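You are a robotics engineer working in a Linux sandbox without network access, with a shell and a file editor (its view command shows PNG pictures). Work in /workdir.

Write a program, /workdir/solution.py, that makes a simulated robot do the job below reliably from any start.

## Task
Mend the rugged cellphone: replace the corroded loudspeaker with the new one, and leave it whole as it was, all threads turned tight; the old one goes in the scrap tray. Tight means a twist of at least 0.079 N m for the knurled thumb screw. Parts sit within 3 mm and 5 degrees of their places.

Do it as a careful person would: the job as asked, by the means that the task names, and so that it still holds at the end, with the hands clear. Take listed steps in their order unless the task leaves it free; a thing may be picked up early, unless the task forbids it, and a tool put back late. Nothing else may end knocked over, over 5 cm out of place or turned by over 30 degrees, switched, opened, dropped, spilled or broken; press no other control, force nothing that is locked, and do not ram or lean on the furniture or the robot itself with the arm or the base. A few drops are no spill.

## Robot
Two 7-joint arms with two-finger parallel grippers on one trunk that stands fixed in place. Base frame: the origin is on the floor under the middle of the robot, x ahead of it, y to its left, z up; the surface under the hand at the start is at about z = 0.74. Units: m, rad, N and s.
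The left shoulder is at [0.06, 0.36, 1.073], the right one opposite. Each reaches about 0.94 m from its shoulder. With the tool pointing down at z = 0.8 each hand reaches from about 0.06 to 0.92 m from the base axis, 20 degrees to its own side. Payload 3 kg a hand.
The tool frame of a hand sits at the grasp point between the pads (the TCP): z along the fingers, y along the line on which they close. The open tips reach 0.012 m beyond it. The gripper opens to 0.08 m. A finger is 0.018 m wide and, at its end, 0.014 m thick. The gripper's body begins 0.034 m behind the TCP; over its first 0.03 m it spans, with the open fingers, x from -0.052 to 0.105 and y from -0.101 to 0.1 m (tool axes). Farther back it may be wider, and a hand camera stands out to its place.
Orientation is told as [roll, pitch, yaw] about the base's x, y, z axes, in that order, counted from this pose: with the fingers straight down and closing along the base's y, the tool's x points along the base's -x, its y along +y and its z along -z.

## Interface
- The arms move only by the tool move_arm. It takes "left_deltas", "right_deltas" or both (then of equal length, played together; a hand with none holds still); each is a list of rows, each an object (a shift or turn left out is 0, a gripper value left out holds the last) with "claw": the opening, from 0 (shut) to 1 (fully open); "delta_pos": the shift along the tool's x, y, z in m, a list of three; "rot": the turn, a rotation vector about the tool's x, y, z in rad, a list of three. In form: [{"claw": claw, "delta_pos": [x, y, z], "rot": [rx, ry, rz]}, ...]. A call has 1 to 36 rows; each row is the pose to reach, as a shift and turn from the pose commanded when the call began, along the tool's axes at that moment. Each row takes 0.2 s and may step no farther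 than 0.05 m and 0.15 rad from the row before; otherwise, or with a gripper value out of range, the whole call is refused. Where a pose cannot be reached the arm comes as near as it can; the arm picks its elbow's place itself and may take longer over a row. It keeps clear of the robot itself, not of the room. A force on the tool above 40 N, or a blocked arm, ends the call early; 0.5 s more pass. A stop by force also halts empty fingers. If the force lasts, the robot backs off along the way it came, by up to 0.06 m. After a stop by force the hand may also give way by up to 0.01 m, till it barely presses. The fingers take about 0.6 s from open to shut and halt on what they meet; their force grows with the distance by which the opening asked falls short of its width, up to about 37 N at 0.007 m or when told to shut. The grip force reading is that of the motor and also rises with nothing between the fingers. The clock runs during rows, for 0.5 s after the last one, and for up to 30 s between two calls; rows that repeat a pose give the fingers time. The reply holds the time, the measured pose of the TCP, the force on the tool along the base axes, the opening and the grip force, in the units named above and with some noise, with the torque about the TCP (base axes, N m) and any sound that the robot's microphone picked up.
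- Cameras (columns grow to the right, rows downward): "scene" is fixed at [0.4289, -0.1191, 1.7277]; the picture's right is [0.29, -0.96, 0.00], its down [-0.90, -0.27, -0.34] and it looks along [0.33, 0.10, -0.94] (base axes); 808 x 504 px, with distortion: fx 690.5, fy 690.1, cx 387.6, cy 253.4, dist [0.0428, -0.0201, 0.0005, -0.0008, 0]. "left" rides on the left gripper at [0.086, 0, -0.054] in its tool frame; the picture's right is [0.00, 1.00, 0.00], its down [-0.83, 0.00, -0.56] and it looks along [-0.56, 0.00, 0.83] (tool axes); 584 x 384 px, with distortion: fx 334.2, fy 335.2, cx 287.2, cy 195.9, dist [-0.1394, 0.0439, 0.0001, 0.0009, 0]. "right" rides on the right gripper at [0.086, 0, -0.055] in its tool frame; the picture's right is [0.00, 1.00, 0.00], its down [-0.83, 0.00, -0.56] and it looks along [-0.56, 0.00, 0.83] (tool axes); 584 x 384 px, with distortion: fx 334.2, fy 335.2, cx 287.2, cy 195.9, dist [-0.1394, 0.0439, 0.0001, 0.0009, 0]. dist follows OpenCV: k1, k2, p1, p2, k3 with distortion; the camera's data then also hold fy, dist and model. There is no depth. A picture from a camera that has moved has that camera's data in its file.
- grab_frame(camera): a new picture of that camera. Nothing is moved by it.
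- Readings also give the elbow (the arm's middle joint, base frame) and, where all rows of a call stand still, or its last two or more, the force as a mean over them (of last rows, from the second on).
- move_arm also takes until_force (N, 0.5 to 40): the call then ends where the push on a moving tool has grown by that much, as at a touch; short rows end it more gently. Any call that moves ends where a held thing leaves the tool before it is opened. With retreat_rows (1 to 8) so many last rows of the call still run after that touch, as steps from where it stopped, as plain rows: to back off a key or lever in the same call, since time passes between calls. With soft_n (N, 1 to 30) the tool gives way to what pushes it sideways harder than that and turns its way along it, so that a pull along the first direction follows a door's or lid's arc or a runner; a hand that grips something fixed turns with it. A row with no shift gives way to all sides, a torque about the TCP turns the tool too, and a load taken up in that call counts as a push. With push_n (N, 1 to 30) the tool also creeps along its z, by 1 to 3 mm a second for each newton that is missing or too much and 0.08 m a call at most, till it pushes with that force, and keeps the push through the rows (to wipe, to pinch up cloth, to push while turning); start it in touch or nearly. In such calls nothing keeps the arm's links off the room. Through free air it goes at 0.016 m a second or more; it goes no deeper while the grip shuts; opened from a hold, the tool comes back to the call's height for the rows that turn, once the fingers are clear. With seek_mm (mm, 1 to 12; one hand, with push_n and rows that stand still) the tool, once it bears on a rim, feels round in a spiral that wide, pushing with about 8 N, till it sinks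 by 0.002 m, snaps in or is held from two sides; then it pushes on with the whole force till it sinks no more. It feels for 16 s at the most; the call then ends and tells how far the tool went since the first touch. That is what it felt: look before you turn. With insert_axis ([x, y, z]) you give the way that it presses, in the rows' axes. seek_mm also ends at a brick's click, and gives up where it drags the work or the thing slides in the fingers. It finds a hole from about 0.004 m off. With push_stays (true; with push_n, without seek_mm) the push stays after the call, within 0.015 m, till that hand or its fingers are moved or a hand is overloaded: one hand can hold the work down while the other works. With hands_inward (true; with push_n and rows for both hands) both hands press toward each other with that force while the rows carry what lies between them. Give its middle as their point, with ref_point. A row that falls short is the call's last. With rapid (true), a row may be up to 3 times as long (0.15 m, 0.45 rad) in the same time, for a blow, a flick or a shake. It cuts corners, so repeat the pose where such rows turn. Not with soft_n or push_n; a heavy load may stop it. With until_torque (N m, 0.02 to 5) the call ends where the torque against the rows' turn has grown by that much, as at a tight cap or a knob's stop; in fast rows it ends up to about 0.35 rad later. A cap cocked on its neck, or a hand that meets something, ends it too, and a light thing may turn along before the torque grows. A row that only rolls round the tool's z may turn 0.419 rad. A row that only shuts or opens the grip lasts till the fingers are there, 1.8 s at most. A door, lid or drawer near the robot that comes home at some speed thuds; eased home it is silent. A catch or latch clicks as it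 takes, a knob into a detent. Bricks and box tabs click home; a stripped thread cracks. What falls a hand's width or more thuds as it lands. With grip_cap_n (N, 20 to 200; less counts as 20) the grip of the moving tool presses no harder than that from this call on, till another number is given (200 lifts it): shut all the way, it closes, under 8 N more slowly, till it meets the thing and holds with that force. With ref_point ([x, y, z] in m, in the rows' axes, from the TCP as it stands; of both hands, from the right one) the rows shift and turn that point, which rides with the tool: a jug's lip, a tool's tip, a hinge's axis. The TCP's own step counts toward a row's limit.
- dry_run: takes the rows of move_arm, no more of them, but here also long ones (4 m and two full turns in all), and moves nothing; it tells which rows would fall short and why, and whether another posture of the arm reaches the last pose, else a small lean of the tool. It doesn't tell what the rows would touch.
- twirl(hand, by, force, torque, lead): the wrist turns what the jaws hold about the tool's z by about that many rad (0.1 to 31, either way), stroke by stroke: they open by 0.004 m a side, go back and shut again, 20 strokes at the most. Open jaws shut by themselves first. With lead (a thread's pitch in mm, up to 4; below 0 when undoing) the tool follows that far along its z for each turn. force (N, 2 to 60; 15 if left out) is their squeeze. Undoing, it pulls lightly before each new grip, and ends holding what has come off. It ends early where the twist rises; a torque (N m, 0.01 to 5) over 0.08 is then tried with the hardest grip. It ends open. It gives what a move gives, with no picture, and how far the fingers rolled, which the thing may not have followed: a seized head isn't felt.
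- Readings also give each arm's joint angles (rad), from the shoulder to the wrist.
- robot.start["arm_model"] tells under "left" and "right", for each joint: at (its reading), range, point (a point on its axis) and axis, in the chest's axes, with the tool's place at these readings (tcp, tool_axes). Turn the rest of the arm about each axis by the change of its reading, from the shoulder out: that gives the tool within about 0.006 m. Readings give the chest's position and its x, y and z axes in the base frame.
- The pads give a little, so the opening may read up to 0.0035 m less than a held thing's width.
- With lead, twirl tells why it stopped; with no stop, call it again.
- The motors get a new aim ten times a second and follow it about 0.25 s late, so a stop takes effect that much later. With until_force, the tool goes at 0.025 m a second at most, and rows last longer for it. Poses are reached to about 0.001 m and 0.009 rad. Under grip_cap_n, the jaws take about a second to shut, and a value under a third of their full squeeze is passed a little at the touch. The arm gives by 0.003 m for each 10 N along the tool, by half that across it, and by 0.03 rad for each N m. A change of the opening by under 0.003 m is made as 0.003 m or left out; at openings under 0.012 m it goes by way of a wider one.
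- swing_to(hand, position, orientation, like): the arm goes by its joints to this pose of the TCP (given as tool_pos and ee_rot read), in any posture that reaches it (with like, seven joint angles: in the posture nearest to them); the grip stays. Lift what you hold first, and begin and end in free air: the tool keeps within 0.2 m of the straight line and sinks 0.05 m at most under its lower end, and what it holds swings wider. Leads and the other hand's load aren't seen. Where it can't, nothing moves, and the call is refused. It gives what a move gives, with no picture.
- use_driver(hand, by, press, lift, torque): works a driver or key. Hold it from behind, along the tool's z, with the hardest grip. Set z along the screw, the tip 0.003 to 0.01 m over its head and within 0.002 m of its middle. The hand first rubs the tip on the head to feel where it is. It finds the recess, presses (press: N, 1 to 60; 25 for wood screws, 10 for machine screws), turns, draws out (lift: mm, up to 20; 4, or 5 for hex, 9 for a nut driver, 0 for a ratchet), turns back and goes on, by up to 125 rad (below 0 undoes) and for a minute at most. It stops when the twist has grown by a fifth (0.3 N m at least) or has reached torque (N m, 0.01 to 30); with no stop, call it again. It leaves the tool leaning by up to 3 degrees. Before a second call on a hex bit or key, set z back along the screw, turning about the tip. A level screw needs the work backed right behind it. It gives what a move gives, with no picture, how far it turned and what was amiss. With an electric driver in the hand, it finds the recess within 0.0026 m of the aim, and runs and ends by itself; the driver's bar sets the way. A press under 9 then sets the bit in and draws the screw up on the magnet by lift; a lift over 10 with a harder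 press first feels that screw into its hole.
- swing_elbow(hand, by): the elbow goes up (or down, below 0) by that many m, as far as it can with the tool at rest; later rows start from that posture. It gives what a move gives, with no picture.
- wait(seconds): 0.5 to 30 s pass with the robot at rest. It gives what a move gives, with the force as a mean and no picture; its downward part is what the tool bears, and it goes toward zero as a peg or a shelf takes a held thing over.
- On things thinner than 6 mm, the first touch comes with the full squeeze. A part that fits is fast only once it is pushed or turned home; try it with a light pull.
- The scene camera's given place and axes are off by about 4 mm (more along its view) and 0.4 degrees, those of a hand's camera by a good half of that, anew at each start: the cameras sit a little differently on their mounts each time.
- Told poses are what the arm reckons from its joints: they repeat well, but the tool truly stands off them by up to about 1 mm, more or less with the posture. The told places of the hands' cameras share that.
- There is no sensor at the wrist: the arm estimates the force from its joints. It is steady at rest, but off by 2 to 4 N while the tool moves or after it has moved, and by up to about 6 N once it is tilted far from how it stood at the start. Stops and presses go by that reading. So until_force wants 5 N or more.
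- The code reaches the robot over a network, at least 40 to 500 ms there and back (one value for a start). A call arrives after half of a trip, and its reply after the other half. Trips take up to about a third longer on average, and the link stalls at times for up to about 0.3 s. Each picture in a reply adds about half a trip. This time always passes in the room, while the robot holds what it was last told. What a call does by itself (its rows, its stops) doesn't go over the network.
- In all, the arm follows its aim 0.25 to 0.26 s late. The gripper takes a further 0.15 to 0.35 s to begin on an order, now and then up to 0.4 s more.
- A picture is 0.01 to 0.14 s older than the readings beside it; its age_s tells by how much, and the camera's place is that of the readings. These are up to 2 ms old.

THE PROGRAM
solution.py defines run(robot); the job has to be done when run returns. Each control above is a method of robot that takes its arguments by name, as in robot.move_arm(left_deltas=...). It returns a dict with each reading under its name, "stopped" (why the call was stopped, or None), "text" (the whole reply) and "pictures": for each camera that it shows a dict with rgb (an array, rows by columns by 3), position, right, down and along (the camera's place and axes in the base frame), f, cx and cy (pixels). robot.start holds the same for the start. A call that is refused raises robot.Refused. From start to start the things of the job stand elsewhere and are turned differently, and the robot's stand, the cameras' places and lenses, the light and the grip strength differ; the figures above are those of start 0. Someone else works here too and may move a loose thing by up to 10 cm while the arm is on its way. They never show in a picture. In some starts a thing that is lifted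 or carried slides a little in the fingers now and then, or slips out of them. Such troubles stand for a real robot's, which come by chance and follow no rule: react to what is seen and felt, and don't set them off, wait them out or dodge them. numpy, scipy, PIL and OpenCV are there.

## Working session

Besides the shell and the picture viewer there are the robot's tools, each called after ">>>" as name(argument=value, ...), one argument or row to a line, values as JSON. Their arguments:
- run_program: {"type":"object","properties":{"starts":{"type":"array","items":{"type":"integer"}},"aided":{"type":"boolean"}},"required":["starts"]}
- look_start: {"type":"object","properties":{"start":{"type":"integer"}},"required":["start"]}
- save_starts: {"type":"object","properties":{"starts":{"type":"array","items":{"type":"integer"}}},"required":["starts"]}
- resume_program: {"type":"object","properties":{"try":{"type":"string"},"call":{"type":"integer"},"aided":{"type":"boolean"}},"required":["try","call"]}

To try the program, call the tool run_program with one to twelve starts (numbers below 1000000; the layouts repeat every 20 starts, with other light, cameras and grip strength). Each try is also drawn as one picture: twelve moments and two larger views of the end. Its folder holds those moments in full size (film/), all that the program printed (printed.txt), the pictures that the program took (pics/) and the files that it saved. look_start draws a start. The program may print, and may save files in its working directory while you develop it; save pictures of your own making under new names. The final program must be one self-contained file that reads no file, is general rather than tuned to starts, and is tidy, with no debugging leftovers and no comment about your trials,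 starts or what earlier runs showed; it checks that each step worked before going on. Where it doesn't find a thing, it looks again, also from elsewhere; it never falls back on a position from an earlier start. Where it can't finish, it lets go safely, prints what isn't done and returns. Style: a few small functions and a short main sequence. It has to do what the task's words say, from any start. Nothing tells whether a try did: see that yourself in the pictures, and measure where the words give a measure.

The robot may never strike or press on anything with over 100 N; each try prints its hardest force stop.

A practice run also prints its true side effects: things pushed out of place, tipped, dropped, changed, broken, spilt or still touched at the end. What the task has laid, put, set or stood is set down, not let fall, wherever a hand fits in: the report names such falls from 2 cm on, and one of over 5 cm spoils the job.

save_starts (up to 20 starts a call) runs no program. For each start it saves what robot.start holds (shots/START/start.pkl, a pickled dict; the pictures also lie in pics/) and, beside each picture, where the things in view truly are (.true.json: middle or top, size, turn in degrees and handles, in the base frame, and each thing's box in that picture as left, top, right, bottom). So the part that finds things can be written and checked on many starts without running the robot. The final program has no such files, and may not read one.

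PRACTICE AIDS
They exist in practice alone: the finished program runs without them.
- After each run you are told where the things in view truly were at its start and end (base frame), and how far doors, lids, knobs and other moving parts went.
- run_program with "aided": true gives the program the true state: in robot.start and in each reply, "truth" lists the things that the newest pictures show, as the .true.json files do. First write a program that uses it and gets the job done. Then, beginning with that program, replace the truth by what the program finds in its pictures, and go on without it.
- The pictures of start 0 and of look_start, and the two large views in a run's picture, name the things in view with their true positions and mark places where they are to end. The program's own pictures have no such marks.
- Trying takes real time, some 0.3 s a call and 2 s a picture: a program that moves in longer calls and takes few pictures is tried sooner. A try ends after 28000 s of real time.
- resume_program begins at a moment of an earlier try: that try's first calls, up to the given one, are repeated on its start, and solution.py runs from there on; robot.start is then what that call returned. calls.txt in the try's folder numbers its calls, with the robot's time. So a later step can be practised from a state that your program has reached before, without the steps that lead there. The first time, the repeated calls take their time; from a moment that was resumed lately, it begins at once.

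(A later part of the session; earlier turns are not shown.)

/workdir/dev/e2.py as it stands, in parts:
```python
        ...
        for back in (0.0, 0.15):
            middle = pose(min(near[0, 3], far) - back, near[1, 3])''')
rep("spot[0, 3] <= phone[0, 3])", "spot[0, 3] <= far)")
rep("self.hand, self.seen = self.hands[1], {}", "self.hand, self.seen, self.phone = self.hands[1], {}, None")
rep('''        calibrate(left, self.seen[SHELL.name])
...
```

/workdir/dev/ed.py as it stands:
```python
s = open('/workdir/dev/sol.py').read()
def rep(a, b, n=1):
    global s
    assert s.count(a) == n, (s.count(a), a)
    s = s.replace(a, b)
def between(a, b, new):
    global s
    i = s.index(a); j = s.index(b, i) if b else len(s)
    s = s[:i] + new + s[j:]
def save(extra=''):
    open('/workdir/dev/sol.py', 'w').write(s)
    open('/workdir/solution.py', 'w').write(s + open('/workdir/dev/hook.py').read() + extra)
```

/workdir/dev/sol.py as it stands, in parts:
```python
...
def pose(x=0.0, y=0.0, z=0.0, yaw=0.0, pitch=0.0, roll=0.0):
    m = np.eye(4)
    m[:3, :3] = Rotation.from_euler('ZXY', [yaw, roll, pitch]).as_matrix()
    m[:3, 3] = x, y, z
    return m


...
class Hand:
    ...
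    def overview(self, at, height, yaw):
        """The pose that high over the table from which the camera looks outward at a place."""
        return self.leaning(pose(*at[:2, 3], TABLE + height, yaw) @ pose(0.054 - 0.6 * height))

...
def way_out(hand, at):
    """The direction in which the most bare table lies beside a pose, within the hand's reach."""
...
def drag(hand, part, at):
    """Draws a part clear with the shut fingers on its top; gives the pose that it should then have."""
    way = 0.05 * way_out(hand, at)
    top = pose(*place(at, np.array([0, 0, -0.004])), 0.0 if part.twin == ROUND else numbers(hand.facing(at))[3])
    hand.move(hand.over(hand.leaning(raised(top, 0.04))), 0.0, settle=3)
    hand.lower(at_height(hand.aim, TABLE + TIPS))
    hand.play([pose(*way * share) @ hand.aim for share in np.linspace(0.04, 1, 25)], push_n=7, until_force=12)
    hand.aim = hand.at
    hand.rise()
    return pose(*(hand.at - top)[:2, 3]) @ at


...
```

```bash
cd /workdir; sed -n 640,1000p dev/sol.py; cat dev/hook.py
```

```text
    return abs(hand.at[2, 3] - down[2, 3]) < slack


def point(hand, grip, phone):
    """The held screw's pose in the hand, by its tip as seen against the bare table beside the phone."""
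    look = hand.look(hand.over(pose(phone[0, 3] - 0.02, phone[1, 3] + 0.13)))
    at, match = fit([look], TIP, look.hand @ grip, SIDEWAYS, 14)
    return np.linalg.inv(look.hand) @ at if match > TIP.least else grip


def insert(hand, grip, goal, depth):
    """Feels for a hole with light taps of the held screw. Tells whether it went in, and its pose in the hand."""
    least = depth
    for x, y in TAPS:
        down = hand.leaning(goal @ pose(x, y) @ np.linalg.inv(grip))
        hand.move(at_height(down, hand.aim[2, 3]))
        hand.lower(raised(down, depth + 0.001))
        sunk = depth + 0.005 - hand.lower(raised(down, -0.005), step=0.001)
        if not hand.stopped or sunk > 0.55 * depth:
            return bool(hand.stopped), grip
        hand.move(raised(hand.aim, max(sunk, 0) + 0.004))
        least = min(least, sunk)
        if least < -0.002:
            break
    return False, raised(grip, least)


def undo(hand, at, tight):
    """Turns the gripped screw from its pose till it comes off its thread; gives its pose then."""
    left = 1.12 * (tight + THREAD - at[2, 3]) / MM / PITCH * 2 * np.pi
    for _ in range(14):
        left += hand.twirl(at_height(at, tight), by=-31, force=20, lead=-PITCH)['fingers rolled']
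        if hand.width < SCREW.width + 0.003 and left < 0:
            hand.jaws(0.0)
            return pose(*at[:2, 3], tight + 0.0095, numbers(hand.at)[3])
    raise Stuck('a thumb screw does not come off')


def stroke(hand):
    """Turns the screw on a little with the hardest grip; gives the twist that it bore."""
    hand.jaws(0.0)
    hand.play([hand.aim @ pose(yaw=-turn) for turn in (0.03, 0.06, 0.09)])
    twist = hand.twist
    hand.jaws(SCREW.width + 0.008)
    return twist - hand.twist


def tighten(hand, at):
    """Turns a screw down to a pose and then tight; tells whether it is felt to be tight."""
    for _ in range(8):
        if hand.twirl(raised(at, 0.003), by=31, force=15, lead=PITCH, torque=0.1)['stopped']:
            hand.move(pose(*at[:2, 3], at[2, 3] + SCREW.rise, hand.easy_yaw(at) + 1), settle=1)
            twists = [stroke(hand) for _ in range(8)]
            if np.mean(twists) > 0.6 * TIGHT:
                while len(twists) < 16 or len(twists) < 28 and np.mean(twists[6:]) < TIGHT:
                    twists.append(stroke(hand))
                hand.rise()
                return np.mean(twists[6:]) > TIGHT
    raise Stuck('a thumb screw does not take')


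# ---------------------------------------------------------------- the job

# mark: the thing by which the place is found (None: the base); at: the part's pose on it;
# slack: in the depth felt; play and turn: in the pose seen
Seat = namedtuple('Seat', 'mark at slack play turn', defaults=(0.0015, 0.002, 0.05))


class Bench:
    """The two hands, and where each thing was last seen."""

    def __init__(self, robot):
        self.hands = Hand(robot, 'left'), Hand(robot, 'right')
        self.hand, self.seen, self.phone, self.dragged = self.hands[1], {}, None, []

    def use(self, hand):
        if hand is not self.hand:
            self.hand.retire()
        self.hand = hand
        return hand

    def hand_for(self, *places):
        return self.use(min(self.hands, key=lambda hand: max(map(hand.strain, places))))

    def where(self, seat):
        return seat.at if seat.mark is None else self.seen[seat.mark.name] @ seat.at

    def sight(self, part, near):
        for height, yaw in product((0.33, 0.26), (0.0, 0.6, -0.6)):
            for at in search(self.hand.look(self.hand.overview(near, height, yaw)), part, near, height * 0.9):
                self.seen[part.name] = at_height(at, near[2, 3])
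                return
        raise Stuck(f'the {part.name} is nowhere to be seen')

    def sightings(self, part, near):
        """Rough poses at which a part may lie, seen from higher up and several sides; the doubtful ones last."""
        far, doubtful = self.phone[0, 3], []
        others = {UPPER.name, LOWER.name, OLD.name, NEW.name} & set(self.seen) - {part.name}
        for height, spread in ((0.13, 0.1), (0.2, 0.16), (0.33, 0.28)):
            middle = pose(min(near[0, 3], far), near[1, 3])
            looks = [self.hand.look(self.hand.overview(middle, height, yaw)) for yaw in (0.6, 0.0, -0.6)]
            tried = []
            for score, at in anyhow(looks, part, near, spread):
                if (len(tried) < 4 and at[0, 3] < far + 0.145 and at[2, 3] < TABLE + 0.07
                        and all(apart(at, self.seen[name]) > 0.012 for name in others)
                        and all(apart(at, other) > 0.008 or abs(tilt(at) - tilt(other)) > 0.3
                                for other in tried + self.dragged * int(score < 1.1))):
                    tried.append(at)
                    if tilt(at) < STEEP or score > 0.85:
                        yield at
                    else:
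                        doubtful.append((score, at))
        if doubtful:
            yield max(doubtful, key=lambda each: each[0])[1]

    def find(self, part, lost=None):
        """Measures a part where it was last seen, or else looks for it round there or where it was lost."""
        near = self.seen[part.name] if lost is None else lost
        for guess in chain([near] if lost is None and tilt(near) < STEEP else [], self.sightings(part, near)):
            guess = plainly(part, guess, self.seen[part.name])
            at = measure(self.hand, part, guess) if tilt(guess) < STEEP else guess
            if at is not None:
                self.seen[part.name] = plainly(part, at, guess)
                return self.seen[part.name]
        raise Stuck(f'the {part.name} is nowhere to be seen')

    def free_spot(self, near, room, hands):
        """The nearest place on this side of the phone that these hands reach, if possible with so much room."""
        far = self.phone[0, 3]
        for share, back in product((1.0, 0.7), (0.0, 0.15)):
            look = self.hand.look(self.hand.overview(pose(min(near[0, 3], far) - back, near[1, 3]), 0.33 + back / 2, 0))
            for spot in free_spots(look, near, share * room):
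                if spot[0, 3] <= far and all(hand.strain(spot) == 0 for hand in hands):
                    return spot
        raise Stuck('there is no room to lay a part down')

    def survey(self):
        """Finds the things from high up, and learns each camera on the closed phone."""
        left, right = self.hands
        self.use(left)
        self.sight(SHELL, pose(0.65, 0.15, TABLE + CLEAR, ALONG))
        self.phone = self.seen[SHELL.name]
        calibrate(left, self.phone)
        self.phone = phone = self.find(SHELL)
        self.sight(STAND, pose(phone[0, 3], phone[1, 3] + 0.15, TABLE + STAND.height))
        calibrate(self.use(right), phone)
        for part in (TRAY, REST):
            self.sight(part, pose(phone[0, 3], phone[1, 3] - 0.2, TABLE + part.height, ALONG))
        for part, x, z in ((POSTS, 0, -2.5), (FRAME, 0, -10.6), (BATTERY, 0, -2.5), (POCKET, 27, -20), (OLD, 27, -13),
                           (UPPER, -55, 10), (LOWER, 55, 10)):
            self.seen[part.name] = phone @ pose(x * MM, 0, z * MM)
        self.seen[NEW.name] = pose(*self.seen[REST.name][:2, 3], TABLE + 0.019, ALONG)

    def take(self, part, seat=None):
        """Grips a part, found by its seat or by itself; gives its pose. One that is hemmed in is taken crosswise
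        or drawn clear first, and one that has overturned is set right."""
        hand, spot, misses, self.dragged = self.hand, None, 0, []
        for attempt in range(2 * TRIES):
            at = self.find(seat.mark) @ seat.at if seat and attempt < 2 else self.find(part)
            turn = pose(yaw=np.pi / 2 * (misses % 2 and part.width < SMALL and tilt(at) < STEEP))
            held = part._replace(width=min(part.width, 0.02)) if turn[1, 0] else part
            if spot is None and (tilt(at) > STEEP or held.width < part.width):
                spot = self.free_spot(at, 0.11, [hand])
            if tilt(at) < STEEP:
                grip = hand.leaning(hand.facing(at @ turn) @ pose(z=part.rise))
            else:
                grip = level(at @ pose(z=-0.004)) @ pose(pitch=LEAN * (apart(at, spot) < 0.03)) @ pose(z=0.004)
            if not grasp(hand, held, grip, GAP / 2 if misses % 2 else GAP):
                misses += 1
                if misses % 2 == 0:
                    self.dragged.append(at)
                    self.seen[part.name] = drag(hand, part, at)
            elif spot is None or held.width == part.width and tilt(np.linalg.inv(grip) @ at) < 0.25:
                return at @ turn
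            else:
                self.seen[part.name], misses = tumble(hand, held, at @ turn, spot) @ turn.T, 0
        raise Stuck(f'the {part.name} cannot be gripped')

    def set_down(self, part, at, seat):
        """Carries the gripped part from its pose into a seat, and lets go once it is felt to be in."""
        hand = self.hand
        grip = lift(hand, part, at)
        for attempt in range(4):
            if attempt:
                hand.rise()
                if seat.mark and part.width < SMALL:
                    self.find(seat.mark)
            goal = self.seen[part.name] = self.where(seat)
            if part.twin == ROUND:
                seated, grip = insert(hand, point(hand, grip, self.phone), goal, seat.slack)
            else:
                grip = carry(hand, grip, goal)
                seated = put(hand, grip, goal, seat.slack)
            if seated:
                return let_go(hand, part)
        return lay_down(hand)

    def bring(self, part, seat, source=None):
        """Takes a part from where it lies and sets it into a seat."""
        hand = self.hand_for(self.seen[part.name], self.where(seat))
        for attempt in range(TRIES):
            if seat.mark and (attempt == 0 or seat.mark in (TRAY, STAND)):
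                self.find(seat.mark)
            try:
                at = self.take(part, None if attempt else source)
                tight = self.phone[2, 3] + 0.010
                if part.twin == ROUND and abs(at[2, 3] - tight) < 0.006:
                    at = undo(hand, at, tight)
                self.set_down(part, at, seat)
                at = self.find(part)
            except Slipped:
                hand.rise()
                at = self.find(part, lost=hand.at)
            miss = offset(self.where(seat), at)
            miss[5] = wrap(miss[5], part.twin)
            if np.linalg.norm(miss[:3]) < seat.play and np.linalg.norm(miss[3:]) < seat.turn:
                return
        raise Stuck(f'the {part.name} does not get to its place')

    def lay_aside(self, part, hands):
        self.hand_for(self.seen[part.name])
        spot = self.free_spot(self.phone, max(np.abs(part.model[:, 0, 0]).max(), part.width / 2 + 0.022) + 0.016, hands)
        yaw = heading(self.phone, spot) if part.width > SMALL else ALONG
        self.bring(part, Seat(None, spot @ pose(z=part.height, yaw=yaw), 0.003, 0.02, 0.5))

    def fit_speaker(self):
        if all(hand.strain(self.seen[NEW.name]) + hand.strain(self.seen[POCKET.name]) for hand in self.hands):
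            self.lay_aside(NEW, self.hands)
        self.bring(NEW, Seat(POCKET, pose(z=0.007)))

    def screw_in(self, screw, socket, hole):
        self.bring(screw, hole, socket)
        home = raised(self.take(screw, hole), -THREAD)
        tight, self.seen[screw.name] = tighten(self.hand, home), home
        if abs(self.find(screw)[2, 3] - home[2, 3]) > 0.003:
            raise Stuck(f'the {screw.name} stands proud')
        if not tight:
            print(f'The {screw.name} is as tight as the fingers can turn it, which may not be enough.')


def plan(bench):
    """The steps of the job: what each one is, and the call that does it."""
    screws = [(screw, Seat(STAND, pose(0, 0.025 * way, 0.0205), 0.0085, 0.004, 0.3),
               Seat(SHELL, pose(-0.055 * way, 0, 0.0142, -ALONG), 0.0038, 0.0035, 0.3))
              for screw, way in ((UPPER, 1), (LOWER, -1))]
    stack = [(SHELL, Seat(POSTS, pose(z=0.0025))), (BATTERY, Seat(FRAME, pose(-0.001, 0, 0.008), play=0.0025)),
             (FRAME, Seat(POSTS, pose(z=-0.0081)))]
    return ([('find the things', bench.survey)]
            + [(f'take out the {screw.name}', bench.bring, screw, socket, hole._replace(at=raised(hole.at, -THREAD)))
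               for screw, socket, hole in screws]
            + [(f'take off the {part.name}', bench.lay_aside, part, bench.hands[:1]) for part, _ in stack]
            + [('scrap the old loudspeaker', bench.bring, OLD, Seat(TRAY, pose(z=-0.011), 0.005, 0.042, np.inf)),
               ('fit the new loudspeaker', bench.fit_speaker)]
            + [(f'put back the {part.name}', bench.bring, part, seat) for part, seat in reversed(stack)]
            + [(f'turn the {screw.name} tight', bench.screw_in, screw, *seats) for screw, *seats in screws])


def run(robot):
    bench = Bench(robot)
    steps = plan(bench)
    troubles = Stuck, Slipped, robot.Refused
    try:
        while steps:
            _, step, *arguments = steps[0]
            step(*arguments)
            steps.pop(0)
    except troubles as trouble:
        print(f'Stopped, as {trouble}. Not done:', '; '.join(step[0] for step in steps))
    try:
        if bench.hand.load:
            lay_down(bench.hand)
        bench.hand.rise()
        bench.hand.retire()
    except troubles as trouble:
        print(f'The hands may not be clear, as {trouble}.')


# ======================================================================== development hook
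import pickle, time, json, os, traceback
np.set_printoptions(suppress=True, linewidth=250, precision=1, floatmode='fixed')
LOG = open('log.txt', 'w')
DEV = dict(calls=0, looks=0, truth=None, t=0, bench=None)
def log(*a): print(f"{DEV['calls']:4d} {DEV['t']:7.1f}", *a, file=LOG, flush=True)
def show(m): n = numbers(m); return np.r_[n[:3] * 1000, np.degrees(n[3:])]
def small(s): return np.r_[s[:3] * 1000, np.degrees(s[3:])]
KEYS = {'rear shell': 'shell', 'battery': 'battery', 'inner frame': 'frame', 'new loudspeaker': 'new loud', 'corroded loudspeaker': 'corroded',
        'open phone': 'rugged', 'speaker pocket': 'rugged', 'screw stand': 'screw stand', 'scrap tray': 'scrap tray', 'spare part rest': 'part rest'}
def true_of(part, near):
    T = [t for t in DEV['truth'] or [] if KEYS.get(part.name, 'thumb') in t['name'] and 'centre' in t]
    if not T: return None
    t = min(T, key=lambda t: np.linalg.norm(np.array(t['centre'][:2]) - near[:2, 3]))
    return [round(v * 1000) for v in t['centre']] + [t['yaw'], t['tilt']]
START = None; TRUTHS = []
class Spy:
    def __init__(s, robot): s.robot, s.start, s.Refused = robot, {**(pickle.loads(__import__('base64').b64decode(START)) if START else {}), **{k: v for k, v in robot.start.items() if not (START and k == 'pictures')}}, robot.Refused
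    def __getattr__(s, name):
        def call(**kw):
            r = getattr(s.robot, name)(**kw); DEV['calls'] += 1
            if r.get('truth'): DEV['truth'] = r['truth']['things'] if isinstance(r['truth'], dict) else r['truth']
            if r.get('truth'): TRUTHS.append((DEV['calls'], r.get('time_s'), DEV['truth']))
            if name == 'grab_frame': return r
            DEV['t'] = r['time_s']
            h = kw.get('hand') or ('left' if 'right_deltas' not in kw else 'right')
            rows = kw.get(h + '_deltas', [])
            extra = [l[:150] for l in r['text'].split('\n') if not l.startswith(('left_', 'right_', 'chest', 'time_s', 'left joints', 'right joints')) and 'by as much as was asked' not in l and not (l.startswith('stops so far') and not r['stopped'])]
            log('   ', name[:5], h[0], len(rows), {k: v for k, v in kw.items() if 'deltas' not in k and k != 'hand'} or '', np.r_[np.array(r[h + '_tool_pos']) * 1000, np.degrees(r[h + '_ee_rot'][::-1])],
                'J', np.round(np.degrees(r[h + '_joint angles'])).astype(int)[[0, 1, 2, 4, 6]], 'F', np.array(r[h + '_force']), 'Tz', r[h + '_torque'][2], 'w', r[h + '_width'], 'g', r[h + '_grasp_force'], 'STOP' if r['stopped'] else '', extra or '')
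            return r
        return call
_look = Hand.look
def look_(self, view):
    l = _look(self, view); DEV['looks'] += 1; l.n = DEV['looks']
    p = dict(l.lens); p['rgb'] = cv2.imencode('.png', p['rgb'])[1]
    pickle.dump(dict(pic=p, hand=l.hand, mount=self.mount, truth=DEV['truth'], side=self.side, load=self.load and self.load.name), open(f'L{l.n:03d}.pkl', 'wb'))
    return l
Hand.look = look_
_fit = fit
def fit(looks, part, guess, give, reach=8):
    at, match = _fit(looks, part, guess, give, reach)
    if len(looks) == 2 or give is HELD and match > 0.5 or give is SIDEWAYS:
        kind = 'HELD' if give is HELD or give is SIDEWAYS else 'FLAT' if give is FLAT else 'LOOSE'
        log('  fit', kind, part.name, [l.n for l in looks], show(at), round(float(match), 2), 'step', small(offset(guess, at)), 'true', true_of(part, at))
        DEV.setdefault('fits', []).append(dict(kind=kind, part=part.name, looks=[l.n for l in looks], at=at, match=match, guess=guess))
        pickle.dump(DEV['fits'], open('fits.pkl', 'wb'))
    return at, match
_calibrate = calibrate
def calibrate(hand, shell):
    m = hand.mount; _calibrate(hand, shell); log('calibrated', hand.side, small(offset(m, hand.mount)))
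_put = put
def put(hand, grip, goal, slack):
    part = hand.load; log('put', part.name, 'grip', show(grip), 'goal', show(goal)); r = _put(hand, grip, goal, slack)
    log('put done', r, 'dz', round((hand.at @ grip)[2, 3] * 1000 - goal[2, 3] * 1000, 1), 'true', true_of(part, goal)); return r
_insert = insert
def insert(hand, grip, goal, depth):
    c = DEV['calls']; log('insert grip', show(grip), 'goal', show(goal)); r = _insert(hand, grip, goal, depth)
    log('put done', r[0], 'dz', round((hand.at @ grip)[2, 3] * 1000 - goal[2, 3] * 1000, 1), 'taps', round((DEV['calls'] - c) / 4), 'true', true_of(SCREW, goal)); return r
_stroke = stroke
def stroke(hand):
    r = _stroke(hand); log('twist', round(r, 2), true_of(SCREW, hand.at)); return r
_sight = Bench.sight
def sight(self, part, near):
    _sight(self, part, near); log('sighted', part.name, show(self.seen[part.name]), 'true', true_of(part, self.seen[part.name]))
Bench.sight = sight
_anyhow = anyhow
def anyhow(looks, part, near, spread):
    r = _anyhow(looks, part, near, spread); log('anyhow', part.name, [l.n for l in looks], [(round(float(q), 2), show(a)) for q, a in r[:2]], 'true', true_of(part, near)); return r
_grasp = grasp
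def grasp(hand, part, grip, gap):
    r = _grasp(hand, part, grip, gap); log('grasp', 'ok' if r else 'NOGRIP', part.name, show(grip), 'true', true_of(part, grip)); return r
_drag = drag
def drag(hand, part, at):
    r = _drag(hand, part, at); log('drag', show(at), show(r), 'true', true_of(part, at)); return r
_tumble = tumble
def tumble(hand, part, at, spot):
    r = _tumble(hand, part, at, spot); log('tumbled', part.name, show(at), '->', show(r)); return r
RESUME = None; LAST = None; LOST = None
_plan = plan
def plan(bench):
    DEV['bench'] = bench; steps = list(enumerate(_plan(bench)))
    if RESUME:
        import base64; st = pickle.loads(base64.b64decode(RESUME))
        bench.seen = st['seen']; bench.phone = st['phone']; steps = steps[st['step']:]; DEV['calls'] = st['calls']
        for h, m, a in zip(bench.hands, st['mounts'], st['aims']):
            h.mount, h.aim = m, h.at if LOST else a
            if h.side == st['working']: bench.hand = h
        if LOST: bench.seen[LOST[0]] = pose(LOST[1] / 1000, LOST[2] / 1000, 0.75, ALONG)
    def wrapped(k, text, f, args):
        def go():
            log('=== step', k, text); DEV['step'] = k
            pickle.dump(dict(step=k, calls=DEV['calls'], seen=bench.seen, mounts=[h.mount for h in bench.hands], aims=[h.aim for h in bench.hands], working=bench.hand.side, phone=bench.phone), open(f"state{k}.pkl", 'wb'))
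            f(*args)
        return text, go
    return [wrapped(k, s[0], s[1], s[2:]) for k, s in steps if LAST is None or k <= LAST]
_run = run
def run(robot):
    t0 = time.process_time(); rng = np.random.default_rng(int(abs(robot.start['left_tool_pos'][0] * 1e4 + robot.start['pictures']['scene']['f'] * 1e3)) if 'scene' in robot.start.get('pictures', {}) else 1)
    for k in RANDOM: DROPS[k] = rng.uniform(0.1, 0.9)
    try: _run(Spy(robot))
    except Exception:
        log(traceback.format_exc()); print(traceback.format_exc()[-600:])
    pickle.dump(TRUTHS, open('truths.pkl', 'wb'))
    log('end; cpu', time.process_time() - t0); print('calls', DEV['calls'], 'looks', DEV['looks'], 't', DEV['t'])

# fault injection: DROPS[step] = share of the first long carry at which the jaws open
DROPS = {}; RANDOM = []
_play = Hand.play
def play(self, path, opening=None, **options):
    if self.load and DEV.get('step') in DROPS and apart(self.aim, path[-1]) > 0.06 and not options:
        share = DROPS.pop(DEV['step']); k = int(len(path) * share); path = path[:k + 4]
        steps = [offset(self.aim @ FLIP, at @ FLIP).tolist() for at in path]
        rows = [dict(delta_pos=s[:3], rot=s[3:]) for s in steps]; rows[min(k, len(rows) - 1)]['claw'] = min(1, (self.load.width + 0.012) / 0.08)
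        self.read(self.robot.move_arm(**{self.side + '_deltas': rows})); self.aim = path[-1]
        part, self.load = self.load, None; self.play([self.aim] * 5); DEV['dropped'] = part
        log('DROPPED', part.name, 'hand', show(self.at), 'true', true_of(part, self.at))
        raise Slipped
    return _play(self, path, opening, **options)
Hand.play = play
```

```bash
cd /workdir/dev; cat > e13.py <<'EOF'
from ed import *
rep("way = 0.05 * way_out(hand, at)", "way = 0.045 * way_out(hand, at)")
rep("np.linspace(0.04, 1, 25)], push_n=7, until_force=12)", "np.arange(1, 37) / 36], push_n=7, until_force=12)")
rep("""            look = self.hand.look(self.hand.overview(pose(min(near[0, 3], far) - back, near[1, 3]), 0.33 + back / 2, 0))
""", """            middle = pose(min(near[0, 3], far) - back, near[1, 3])
            look = self.hand.look(self.hand.overview(middle, 0.33 + back / 2, 0.0))
""")
save()
EOF
python3 e13.py; awk 'length>120' sol.py; python3 -m pyflakes sol.py; cat sm.py; cat f.sh; tail -3 ../solution.py
```

```text
"""sm.py RUN...: one short summary per try"""
import sys, re, glob
for pat in sys.argv[1:]:
  for d in sorted(glob.glob(f'/workdir/runs/{pat}*'), key=lambda s: (s.split('/')[-1][:3], int(s.split('start')[-1]))):
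    L = open(d + '/log.txt').read().split('\n'); out = []; tw = []; grip = 0; low = {}
    for l in L:
        n = l.split()[0] if l.strip() else ''
        if '=== step' in l: step = l.split('step')[1].split()[0]; out.append(f'|{step}')
        m = re.search(r' g ([\d.]+)', l)
        if m: grip = max(grip, float(m.group(1)))
        if 'seek_mm' in l:
            m = re.search(r'first touch: \[([^\]]*)', l); out.append('seek' + (str([round(float(x) * 1000, 1) for x in m.group(1).split(',')]).replace(' ', '') if m else '?'))
        if 'put done' in l:
            m = re.search(r'put done (\w+) dz (\S+)', l); t = re.search(r'taps (\d+)', l); out.append(('ok' if m.group(1) == 'True' else f'FAIL@{n}:') + m.group(2) + (f'x{t.group(1)}' if t and t.group(1) != '1' else ''))
        if 'left the tool' in l: out.append(f'SLIP@{n}')
        if ' twist ' in l and 'twirl' not in l: out.append('t' + l.split('twist')[1].split()[0][-2:].replace('.', ''))
        m = re.search(r'fit (HELD|LOOSE) (.*?) \[[\d, ]*\] \[[^\]]*\] ([\d.]+) step \[([^\]]*)\]', l)
        if m:
            st = [float(x) for x in m.group(4).split()]; q = float(m.group(3)); name = m.group(2)
            if m.group(1) == 'HELD' and q > 0.6 and (max(map(abs, st[:3])) > 1.2 or max(map(abs, st[3:])) > 1.5): out.append(f'HELD@{n}:{q}{st}'.replace(' ', ''))
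            if m.group(1) == 'LOOSE' and q < 0.78: out.append(f'low@{n}:{name.split()[-1]}={q}')
        if 'DROPPED' in l: out.append(f'DROP@{n}')
        if ' anyhow ' in l: m = re.search(r'true \[\d+, -?\d+, (\d+), \S+ ([\d.]+)', l); out.append('any' + (f'(z{m.group(1)},t{float(m.group(2)):.0f})' if m else ''))
        if 'NOGRIP' in l: out.append(f'NOGRIP@{n}')
        if ' drag ' in l: out.append(f'drag@{n}')
        if ' tumbled ' in l: out.append(f'tumble@{n}')
        if 'Traceback' in l: out.append('CRASH')
        if 'thud' in l or 'crack' in l: out.append(f'SOUND@{n}')
    print(d.split('/')[-1], f'g{grip:.0f}', ' '.join(out)); 
    p = open(d + '/printed.txt').read().strip().split('\n')
    if len(p) > 1: print('    ', p[0][:130])
f () 
{ 
    awk -v a=$2 -v b=$3 '$1>=a && $1<=b' ../runs/$1/log.txt | grep -v "fit FLAT" | sed "s/'until_force'/uf/; s/thumb screw//; s/array//g; s/  */ /g; s/ Tz [^ ]*//" | cut -c1-${4:-190}
}
g () 
{ 
    awk -v a=$2 -v b=$3 '$1>=a && $1<=b' ../runs/$1/log.txt | grep -E "anyhow|LOOSE|grasp|drag|push_n|STOP|DROP|tumble" | sed -E "s/array//g; s/ +/ /g; s/ J \[[^]]*\]//; s/ Tz [^ ]*//; s/step \[[^]]*\]//; s/corroded loudspeaker/OLD/; s/'until_force'/uf/; s/, \([0-9.]+, \(\[[^]]*\]\)\)//" | cut -c1-${4:-170}
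}
        raise Slipped
    return _play(self, path, opening, **options)
Hand.play = play
python3.13: No module named pyflakes
```

>>> run_program(
  starts=[100,101,102,103,104,105,106,107,108,109],
  aided=true,
)

```text
start 100: the program ran to its end; ended at 1743 s after 586 calls; force stops 0; side effects: none; picture: runs/043_start100/film.png
truly, at the start (base frame, m): new loudspeaker middle [0.803, -0.219, 0.755], turned -98.0 degrees; yellow rear shell middle [0.708, 0.01, 0.771], turned -90.0 degrees; knurled thumb screw middle [0.708, 0.065, 0.782], turned -90.0 degrees; knurled thumb screw middle [0.708, -0.045, 0.782], turned -90.0 degrees; scrap tray top [0.638, -0.23, 0.744], turned -90.0 degrees; scrap tray middle [0.638, -0.23, 0.751], turned -90.0 degrees; screw stand middle [0.788, 0.21, 0.746], turned -90.0 degrees; rugged cellphone middle [0.708, 0.01, 0.766], turned -90.0 degrees; spare part rest middle [0.803, -0.219, 0.746], turned -98.0 degrees; leaflet middle [0.951, 0.093, 0.873], turned -94.0 degrees
truly, at the end (base frame, m): yellow rear shell middle [0.708, 0.01, 0.771], turned -91.0 degrees; knurled thumb screw middle [0.708, 0.065, 0.782], turned -145.0 degrees; knurled thumb screw middle [0.708, -0.045, 0.782], turned -145.0 degrees; corroded loudspeaker middle [0.639, -0.23, 0.747], turned 180.0 degrees; scrap tray top [0.638, -0.23, 0.744], turned -90.0 degrees; scrap tray middle [0.638, -0.23, 0.751], turned -90.0 degrees
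calls 586 looks 128 t 1743.0

start 101: the program ran to its end; ended at 1511 s after 508 calls; force stops 0; side effects: none; picture: runs/043_start101/film.png
truly, at the start (base frame, m): new loudspeaker middle [0.687, -0.163, 0.755], turned -75.0 degrees; yellow rear shell middle [0.658, 0.11, 0.771], turned -90.0 degrees; knurled thumb screw middle [0.658, 0.165, 0.782], turned -90.0 degrees; knurled thumb screw middle [0.658, 0.055, 0.782], turned -90.0 degrees; scrap tray top [0.619, -0.053, 0.744], turned -173.0 degrees; scrap tray middle [0.619, -0.053, 0.751], turned -173.0 degrees; spare part rest middle [0.687, -0.163, 0.746], turned -75.0 degrees; rugged cellphone middle [0.658, 0.11, 0.766], turned -90.0 degrees; screw stand middle [0.738, 0.31, 0.746], turned -90.0 degrees
truly, at the end (base frame, m): yellow rear shell middle [0.658, 0.11, 0.771], turned -90.0 degrees; knurled thumb screw middle [0.658, 0.165, 0.782], turned -149.0 degrees; knurled thumb screw middle [0.658, 0.055, 0.782], turned -130.0 degrees; corroded loudspeaker middle [0.62, -0.052, 0.747], turned -83.0 degrees; scrap tray top [0.619, -0.053, 0.744], turned -173.0 degrees; screw stand middle [0.738, 0.309, 0.746], turned -90.0 degrees; spare part rest middle [0.687, -0.163, 0.746], turned -75.0 degrees; module board middle [0.653, -0.675, 0.746], turned -90.0 degrees; rugged cellphone middle [0.658, 0.11, 0.766], turned -90.0 degrees
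calls 508 looks 110 t 1510.7

start 102: the program ran to its end; ended at 1970 s after 760 calls; force stops 0; side effects: none; picture: runs/043_start102/film.png
truly, at the start (base frame, m): new loudspeaker middle [0.62, -0.175, 0.755], turned -82.0 degrees; yellow rear shell middle [0.558, 0.01, 0.771], turned -90.0 degrees; knurled thumb screw middle [0.558, 0.065, 0.782], turned -90.0 degrees; knurled thumb screw middle [0.558, -0.045, 0.782], turned -90.0 degrees; scrap tray top [0.488, -0.23, 0.744], turned -90.0 degrees; screw stand middle [0.638, 0.21, 0.746], turned -90.0 degrees; rugged cellphone middle [0.558, 0.01, 0.766], turned -90.0 degrees; scrap tray middle [0.488, -0.23, 0.751], turned -90.0 degrees; spare part rest middle [0.62, -0.175, 0.746], turned -82.0 degrees; leaflet middle [0.818, 0.089, 0.873], turned -79.0 degrees
truly, at the end (base frame, m): yellow rear shell middle [0.558, 0.01, 0.771], turned -90.0 degrees; knurled thumb screw middle [0.558, 0.065, 0.782], turned -171.0 degrees; knurled thumb screw middle [0.558, -0.045, 0.782], turned -118.0 degrees; corroded loudspeaker middle [0.488, -0.23, 0.747], turned 0.0 degrees; scrap tray top [0.488, -0.23, 0.744], turned -90.0 degrees; black thumb nut middle [0.453, 0.586, 0.753], turned -90.0 degrees; scrap tray middle [0.488, -0.23, 0.751], turned -90.0 degrees; red clamp bar middle [0.513, 0.67, 0.757], turned -90.0 degrees; screw stand middle [0.638, 0.211, 0.746], turned -90.0 degrees; spare part rest middle [0.62, -0.175, 0.746], turned -82.0 degrees; red clamp bar middle [0.568, 0.67, 0.757], turned -90.0 degrees; black thumb nut middle [0.453, 0.698, 0.753], turned -90.0 degrees; clamp rest middle [0.553, 0.67, 0.746], turned -90.0 degrees; pressure plate middle [0.643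, 0.67, 0.757], turned -90.0 degrees
calls 760 looks 171 t 1970.0

start 103: the program ran to its end; ended at 1440 s after 520 calls; force stops 0; side effects: none; picture: runs/043_start103/film.png
truly, at the start (base frame, m): new loudspeaker middle [0.648, -0.125, 0.755], turned -96.0 degrees; yellow rear shell middle [0.608, 0.16, 0.771], turned -90.0 degrees; knurled thumb screw middle [0.608, 0.215, 0.782], turned -90.0 degrees; knurled thumb screw middle [0.608, 0.105, 0.782], turned -90.0 degrees; scrap tray top [0.549, -0.005, 0.744], turned 158.0 degrees; spare part rest middle [0.648, -0.125, 0.746], turned -96.0 degrees; rugged cellphone middle [0.608, 0.16, 0.766], turned -90.0 degrees; scrap tray middle [0.549, -0.005, 0.751], turned 158.0 degrees; screw stand middle [0.688, 0.36, 0.746], turned -90.0 degrees; leaflet middle [0.894, 0.053, 0.873], turned -78.0 degrees
truly, at the end (base frame, m): yellow rear shell middle [0.608, 0.16, 0.771], turned -90.0 degrees; knurled thumb screw middle [0.608, 0.215, 0.782], turned -122.0 degrees; knurled thumb screw middle [0.608, 0.105, 0.782], turned -145.0 degrees; corroded loudspeaker middle [0.549, -0.006, 0.747], turned -112.0 degrees; scrap tray top [0.549, -0.005, 0.744], turned 158.0 degrees; screw stand middle [0.688, 0.36, 0.746], turned -90.0 degrees; module board middle [0.603, -0.625, 0.746], turned -90.0 degrees; rugged cellphone middle [0.608, 0.16, 0.766], turned -90.0 degrees; spare part rest middle [0.648, -0.125, 0.746], turned -96.0 degrees
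calls 520 looks 110 t 1439.6

start 104: the program ran to its end; ended at 1522 s after 530 calls; force stops 0; side effects: none; picture: runs/043_start104/film.png
truly, at the start (base frame, m): new loudspeaker middle [0.694, -0.059, 0.755], turned -105.0 degrees; yellow rear shell middle [0.608, 0.11, 0.771], turned -90.0 degrees; knurled thumb screw middle [0.608, 0.165, 0.782], turned -90.0 degrees; knurled thumb screw middle [0.608, 0.055, 0.782], turned -90.0 degrees; scrap tray top [0.538, -0.13, 0.744], turned -90.0 degrees; scrap tray middle [0.538, -0.13, 0.751], turned -90.0 degrees; spare part rest middle [0.694, -0.059, 0.746], turned -105.0 degrees; screw stand middle [0.688, 0.31, 0.746], turned -90.0 degrees; rugged cellphone middle [0.608, 0.11, 0.766], turned -90.0 degrees; leaflet middle [0.897, 0.101, 0.873], turned -82.0 degrees
truly, at the end (base frame, m): yellow rear shell middle [0.608, 0.11, 0.771], turned -90.0 degrees; knurled thumb screw middle [0.608, 0.165, 0.782], turned -127.0 degrees; knurled thumb screw middle [0.608, 0.055, 0.782], turned -138.0 degrees; corroded loudspeaker middle [0.536, -0.13, 0.747], turned 180.0 degrees; scrap tray top [0.538, -0.13, 0.744], turned -90.0 degrees; screw stand middle [0.688, 0.31, 0.746], turned -90.0 degrees; scrap tray middle [0.538, -0.13, 0.751], turned -90.0 degrees; module board middle [0.603, -0.675, 0.746], turned -90.0 degrees; rugged cellphone middle [0.608, 0.11, 0.766], turned -90.0 degrees
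calls 530 looks 117 t 1522.2

start 105: the program ran to its end; ended at 1581 s after 505 calls; force stops 0; side effects: none; picture: runs/043_start105/film.png
truly, at the start (base frame, m): new loudspeaker middle [0.628, -0.073, 0.755], turned -86.0 degrees; yellow rear shell middle [0.658, 0.06, 0.771], turned -90.0 degrees; knurled thumb screw middle [0.658, 0.115, 0.782], turned -90.0 degrees; knurled thumb screw middle [0.658, 0.005, 0.782], turned -90.0 degrees; scrap tray top [0.588, -0.18, 0.744], turned -90.0 degrees; scrap tray middle [0.588, -0.18, 0.751], turned -90.0 degrees; screw stand middle [0.738, 0.26, 0.746], turned -90.0 degrees; rugged cellphone middle [0.658, 0.06, 0.766], turned -90.0 degrees; spare part rest middle [0.628, -0.073, 0.746], turned -86.0 degrees
truly, at the end (base frame, m): yellow rear shell middle [0.658, 0.06, 0.771], turned -90.0 degrees; knurled thumb screw middle [0.658, 0.115, 0.782], turned -139.0 degrees; knurled thumb screw middle [0.658, 0.005, 0.782], turned 24.0 degrees; corroded loudspeaker middle [0.588, -0.18, 0.747], turned -180.0 degrees; scrap tray top [0.588, -0.18, 0.744], turned -90.0 degrees; scrap tray middle [0.588, -0.18, 0.751], turned -90.0 degrees; screw stand middle [0.737, 0.261, 0.746], turned -90.0 degrees
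calls 505 looks 110 t 1580.7

start 106: the program ran to its end; ended at 1456 s after 505 calls; force stops 0; side effects: none; picture: runs/043_start106/film.png
truly, at the start (base frame, m): new loudspeaker middle [0.666, -0.048, 0.755], turned -55.0 degrees; yellow rear shell middle [0.608, 0.11, 0.771], turned -90.0 degrees; knurled thumb screw middle [0.608, 0.165, 0.782], turned -90.0 degrees; knurled thumb screw middle [0.608, 0.055, 0.782], turned -90.0 degrees; scrap tray top [0.538, -0.037, 0.744], turned 11.0 degrees; screw stand middle [0.688, 0.31, 0.746], turned -90.0 degrees; scrap tray middle [0.538, -0.037, 0.751], turned 11.0 degrees; spare part rest middle [0.666, -0.048, 0.746], turned -55.0 degrees; rugged cellphone middle [0.608, 0.11, 0.766], turned -90.0 degrees
truly, at the end (base frame, m): yellow rear shell middle [0.608, 0.11, 0.771], turned -90.0 degrees; knurled thumb screw middle [0.608, 0.165, 0.782], turned -135.0 degrees; knurled thumb screw middle [0.608, 0.055, 0.782], turned -149.0 degrees; corroded loudspeaker middle [0.538, -0.037, 0.747], turned -79.0 degrees; scrap tray top [0.538, -0.037, 0.744], turned 11.0 degrees; screw stand middle [0.688, 0.31, 0.746], turned -90.0 degrees; module board middle [0.603, -0.675, 0.746], turned -90.0 degrees; rugged cellphone middle [0.608, 0.11, 0.766], turned -90.0 degrees
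calls 505 looks 109 t 1455.5

start 107: the program ran to its end; ended at 1583 s after 510 calls; force stops 0; side effects: none; picture: runs/043_start107/film.png
truly, at the start (base frame, m): new loudspeaker middle [0.518, -0.182, 0.755], turned -75.0 degrees; yellow rear shell middle [0.558, 0.11, 0.771], turned -90.0 degrees; knurled thumb screw middle [0.558, 0.165, 0.782], turned -90.0 degrees; knurled thumb screw middle [0.558, 0.055, 0.782], turned -90.0 degrees; scrap tray top [0.513, -0.048, 0.744], turned -167.0 degrees; screw stand middle [0.638, 0.31, 0.746], turned -90.0 degrees; spare part rest middle [0.518, -0.182, 0.746], turned -75.0 degrees; rugged cellphone middle [0.558, 0.11, 0.766], turned -90.0 degrees; scrap tray middle [0.513, -0.048, 0.751], turned -167.0 degrees; leaflet middle [0.852, 0.096, 0.873], turned -106.0 degrees
truly, at the end (base frame, m): yellow rear shell middle [0.558, 0.11, 0.771], turned -91.0 degrees; knurled thumb screw middle [0.558, 0.165, 0.782], turned -126.0 degrees; knurled thumb screw middle [0.558, 0.055, 0.782], turned -139.0 degrees; corroded loudspeaker middle [0.514, -0.048, 0.747], turned -77.0 degrees; scrap tray top [0.513, -0.048, 0.744], turned -167.0 degrees; screw stand middle [0.637, 0.309, 0.746], turned -90.0 degrees; spare part rest middle [0.518, -0.182, 0.746], turned -75.0 degrees; module board middle [0.553, -0.675, 0.746], turned -90.0 degrees; rugged cellphone middle [0.558, 0.11, 0.766], turned -90.0 degrees; scrap tray middle [0.513, -0.048, 0.751], turned -167.0 degrees
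calls 510 looks 110 t 1582.5

start 108: the program ran to its end; ended at 1549 s after 505 calls; force stops 0; side effects: none; picture: runs/043_start108/film.png
truly, at the start (base frame, m): new loudspeaker middle [0.635, -0.104, 0.755], turned -95.0 degrees; yellow rear shell middle [0.608, 0.06, 0.771], turned -90.0 degrees; knurled thumb screw middle [0.608, 0.115, 0.782], turned -90.0 degrees; knurled thumb screw middle [0.608, 0.005, 0.782], turned -90.0 degrees; scrap tray top [0.538, -0.18, 0.744], turned -90.0 degrees; scrap tray middle [0.538, -0.18, 0.751], turned -90.0 degrees; rugged cellphone middle [0.608, 0.06, 0.766], turned -90.0 degrees; spare part rest middle [0.635, -0.104, 0.746], turned -95.0 degrees; screw stand middle [0.688, 0.26, 0.746], turned -90.0 degrees; leaflet middle [0.904, 0.094, 0.873], turned -93.0 degrees
truly, at the end (base frame, m): yellow rear shell middle [0.608, 0.06, 0.771], turned -90.0 degrees; knurled thumb screw middle [0.608, 0.115, 0.782], turned -127.0 degrees; knurled thumb screw middle [0.608, 0.005, 0.782], turned -141.0 degrees; corroded loudspeaker middle [0.538, -0.18, 0.747], turned 180.0 degrees; scrap tray top [0.538, -0.18, 0.744], turned -90.0 degrees; scrap tray middle [0.538, -0.18, 0.751], turned -90.0 degrees; screw stand middle [0.688, 0.261, 0.746], turned -90.0 degrees; spare part rest middle [0.635, -0.104, 0.746], turned -95.0 degrees; clamp rest middle [0.603, 0.72, 0.746], turned -90.0 degrees; module board middle [0.603, -0.725, 0.746], turned -90.0 degrees; rugged cellphone middle [0.608, 0.06, 0.766], turned -90.0 degrees
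calls 505 looks 110 t 1549.3

start 109: the program ran to its end; ended at 1530 s after 541 calls; force stops 0; side effects: none; picture: runs/043_start109/film.png
truly, at the start (base frame, m): new loudspeaker middle [0.701, -0.186, 0.755], turned -89.0 degrees; yellow rear shell middle [0.608, 0.06, 0.771], turned -90.0 degrees; knurled thumb screw middle [0.608, 0.115, 0.782], turned -90.0 degrees; knurled thumb screw middle [0.608, 0.005, 0.782], turned -90.0 degrees; scrap tray top [0.578, -0.123, 0.744], turned -97.0 degrees; screw stand middle [0.688, 0.26, 0.746], turned -90.0 degrees; rugged cellphone middle [0.608, 0.06, 0.766], turned -90.0 degrees; leaflet middle [0.883, 0.137, 0.873], turned -85.0 degrees; scrap tray middle [0.578, -0.123, 0.751], turned -97.0 degrees; spare part rest middle [0.701, -0.186, 0.746], turned -89.0 degrees
truly, at the end (base frame, m): yellow rear shell middle [0.608, 0.06, 0.771], turned -90.0 degrees; knurled thumb screw middle [0.608, 0.115, 0.782], turned -125.0 degrees; knurled thumb screw middle [0.608, 0.005, 0.782], turned -124.0 degrees; corroded loudspeaker middle [0.578, -0.124, 0.747], turned -7.0 degrees; scrap tray top [0.578, -0.123, 0.744], turned -97.0 degrees; black thumb nut middle [0.503, 0.636, 0.753], turned -90.0 degrees; screw stand middle [0.687, 0.26, 0.746], turned -91.0 degrees; scrap tray middle [0.578, -0.123, 0.751], turned -97.0 degrees; red clamp bar middle [0.563, 0.72, 0.757], turned -90.0 degrees; spare part rest middle [0.701, -0.186, 0.746], turned -89.0 degrees; black thumb nut middle [0.503, 0.748, 0.753], turned -90.0 degrees; red clamp bar middle [0.618, 0.72, 0.757], turned -90.0 degrees; clamp rest middle [0.603, 0.72, 0.746], turned -90.0 degrees; module board middle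 [0.603, -0.725, 0.746], turned -90.0 degrees; rugged cellphone middle [0.608, 0.06, 0.766], turned -90.0 degrees
calls 541 looks 115 t 1529.7
```

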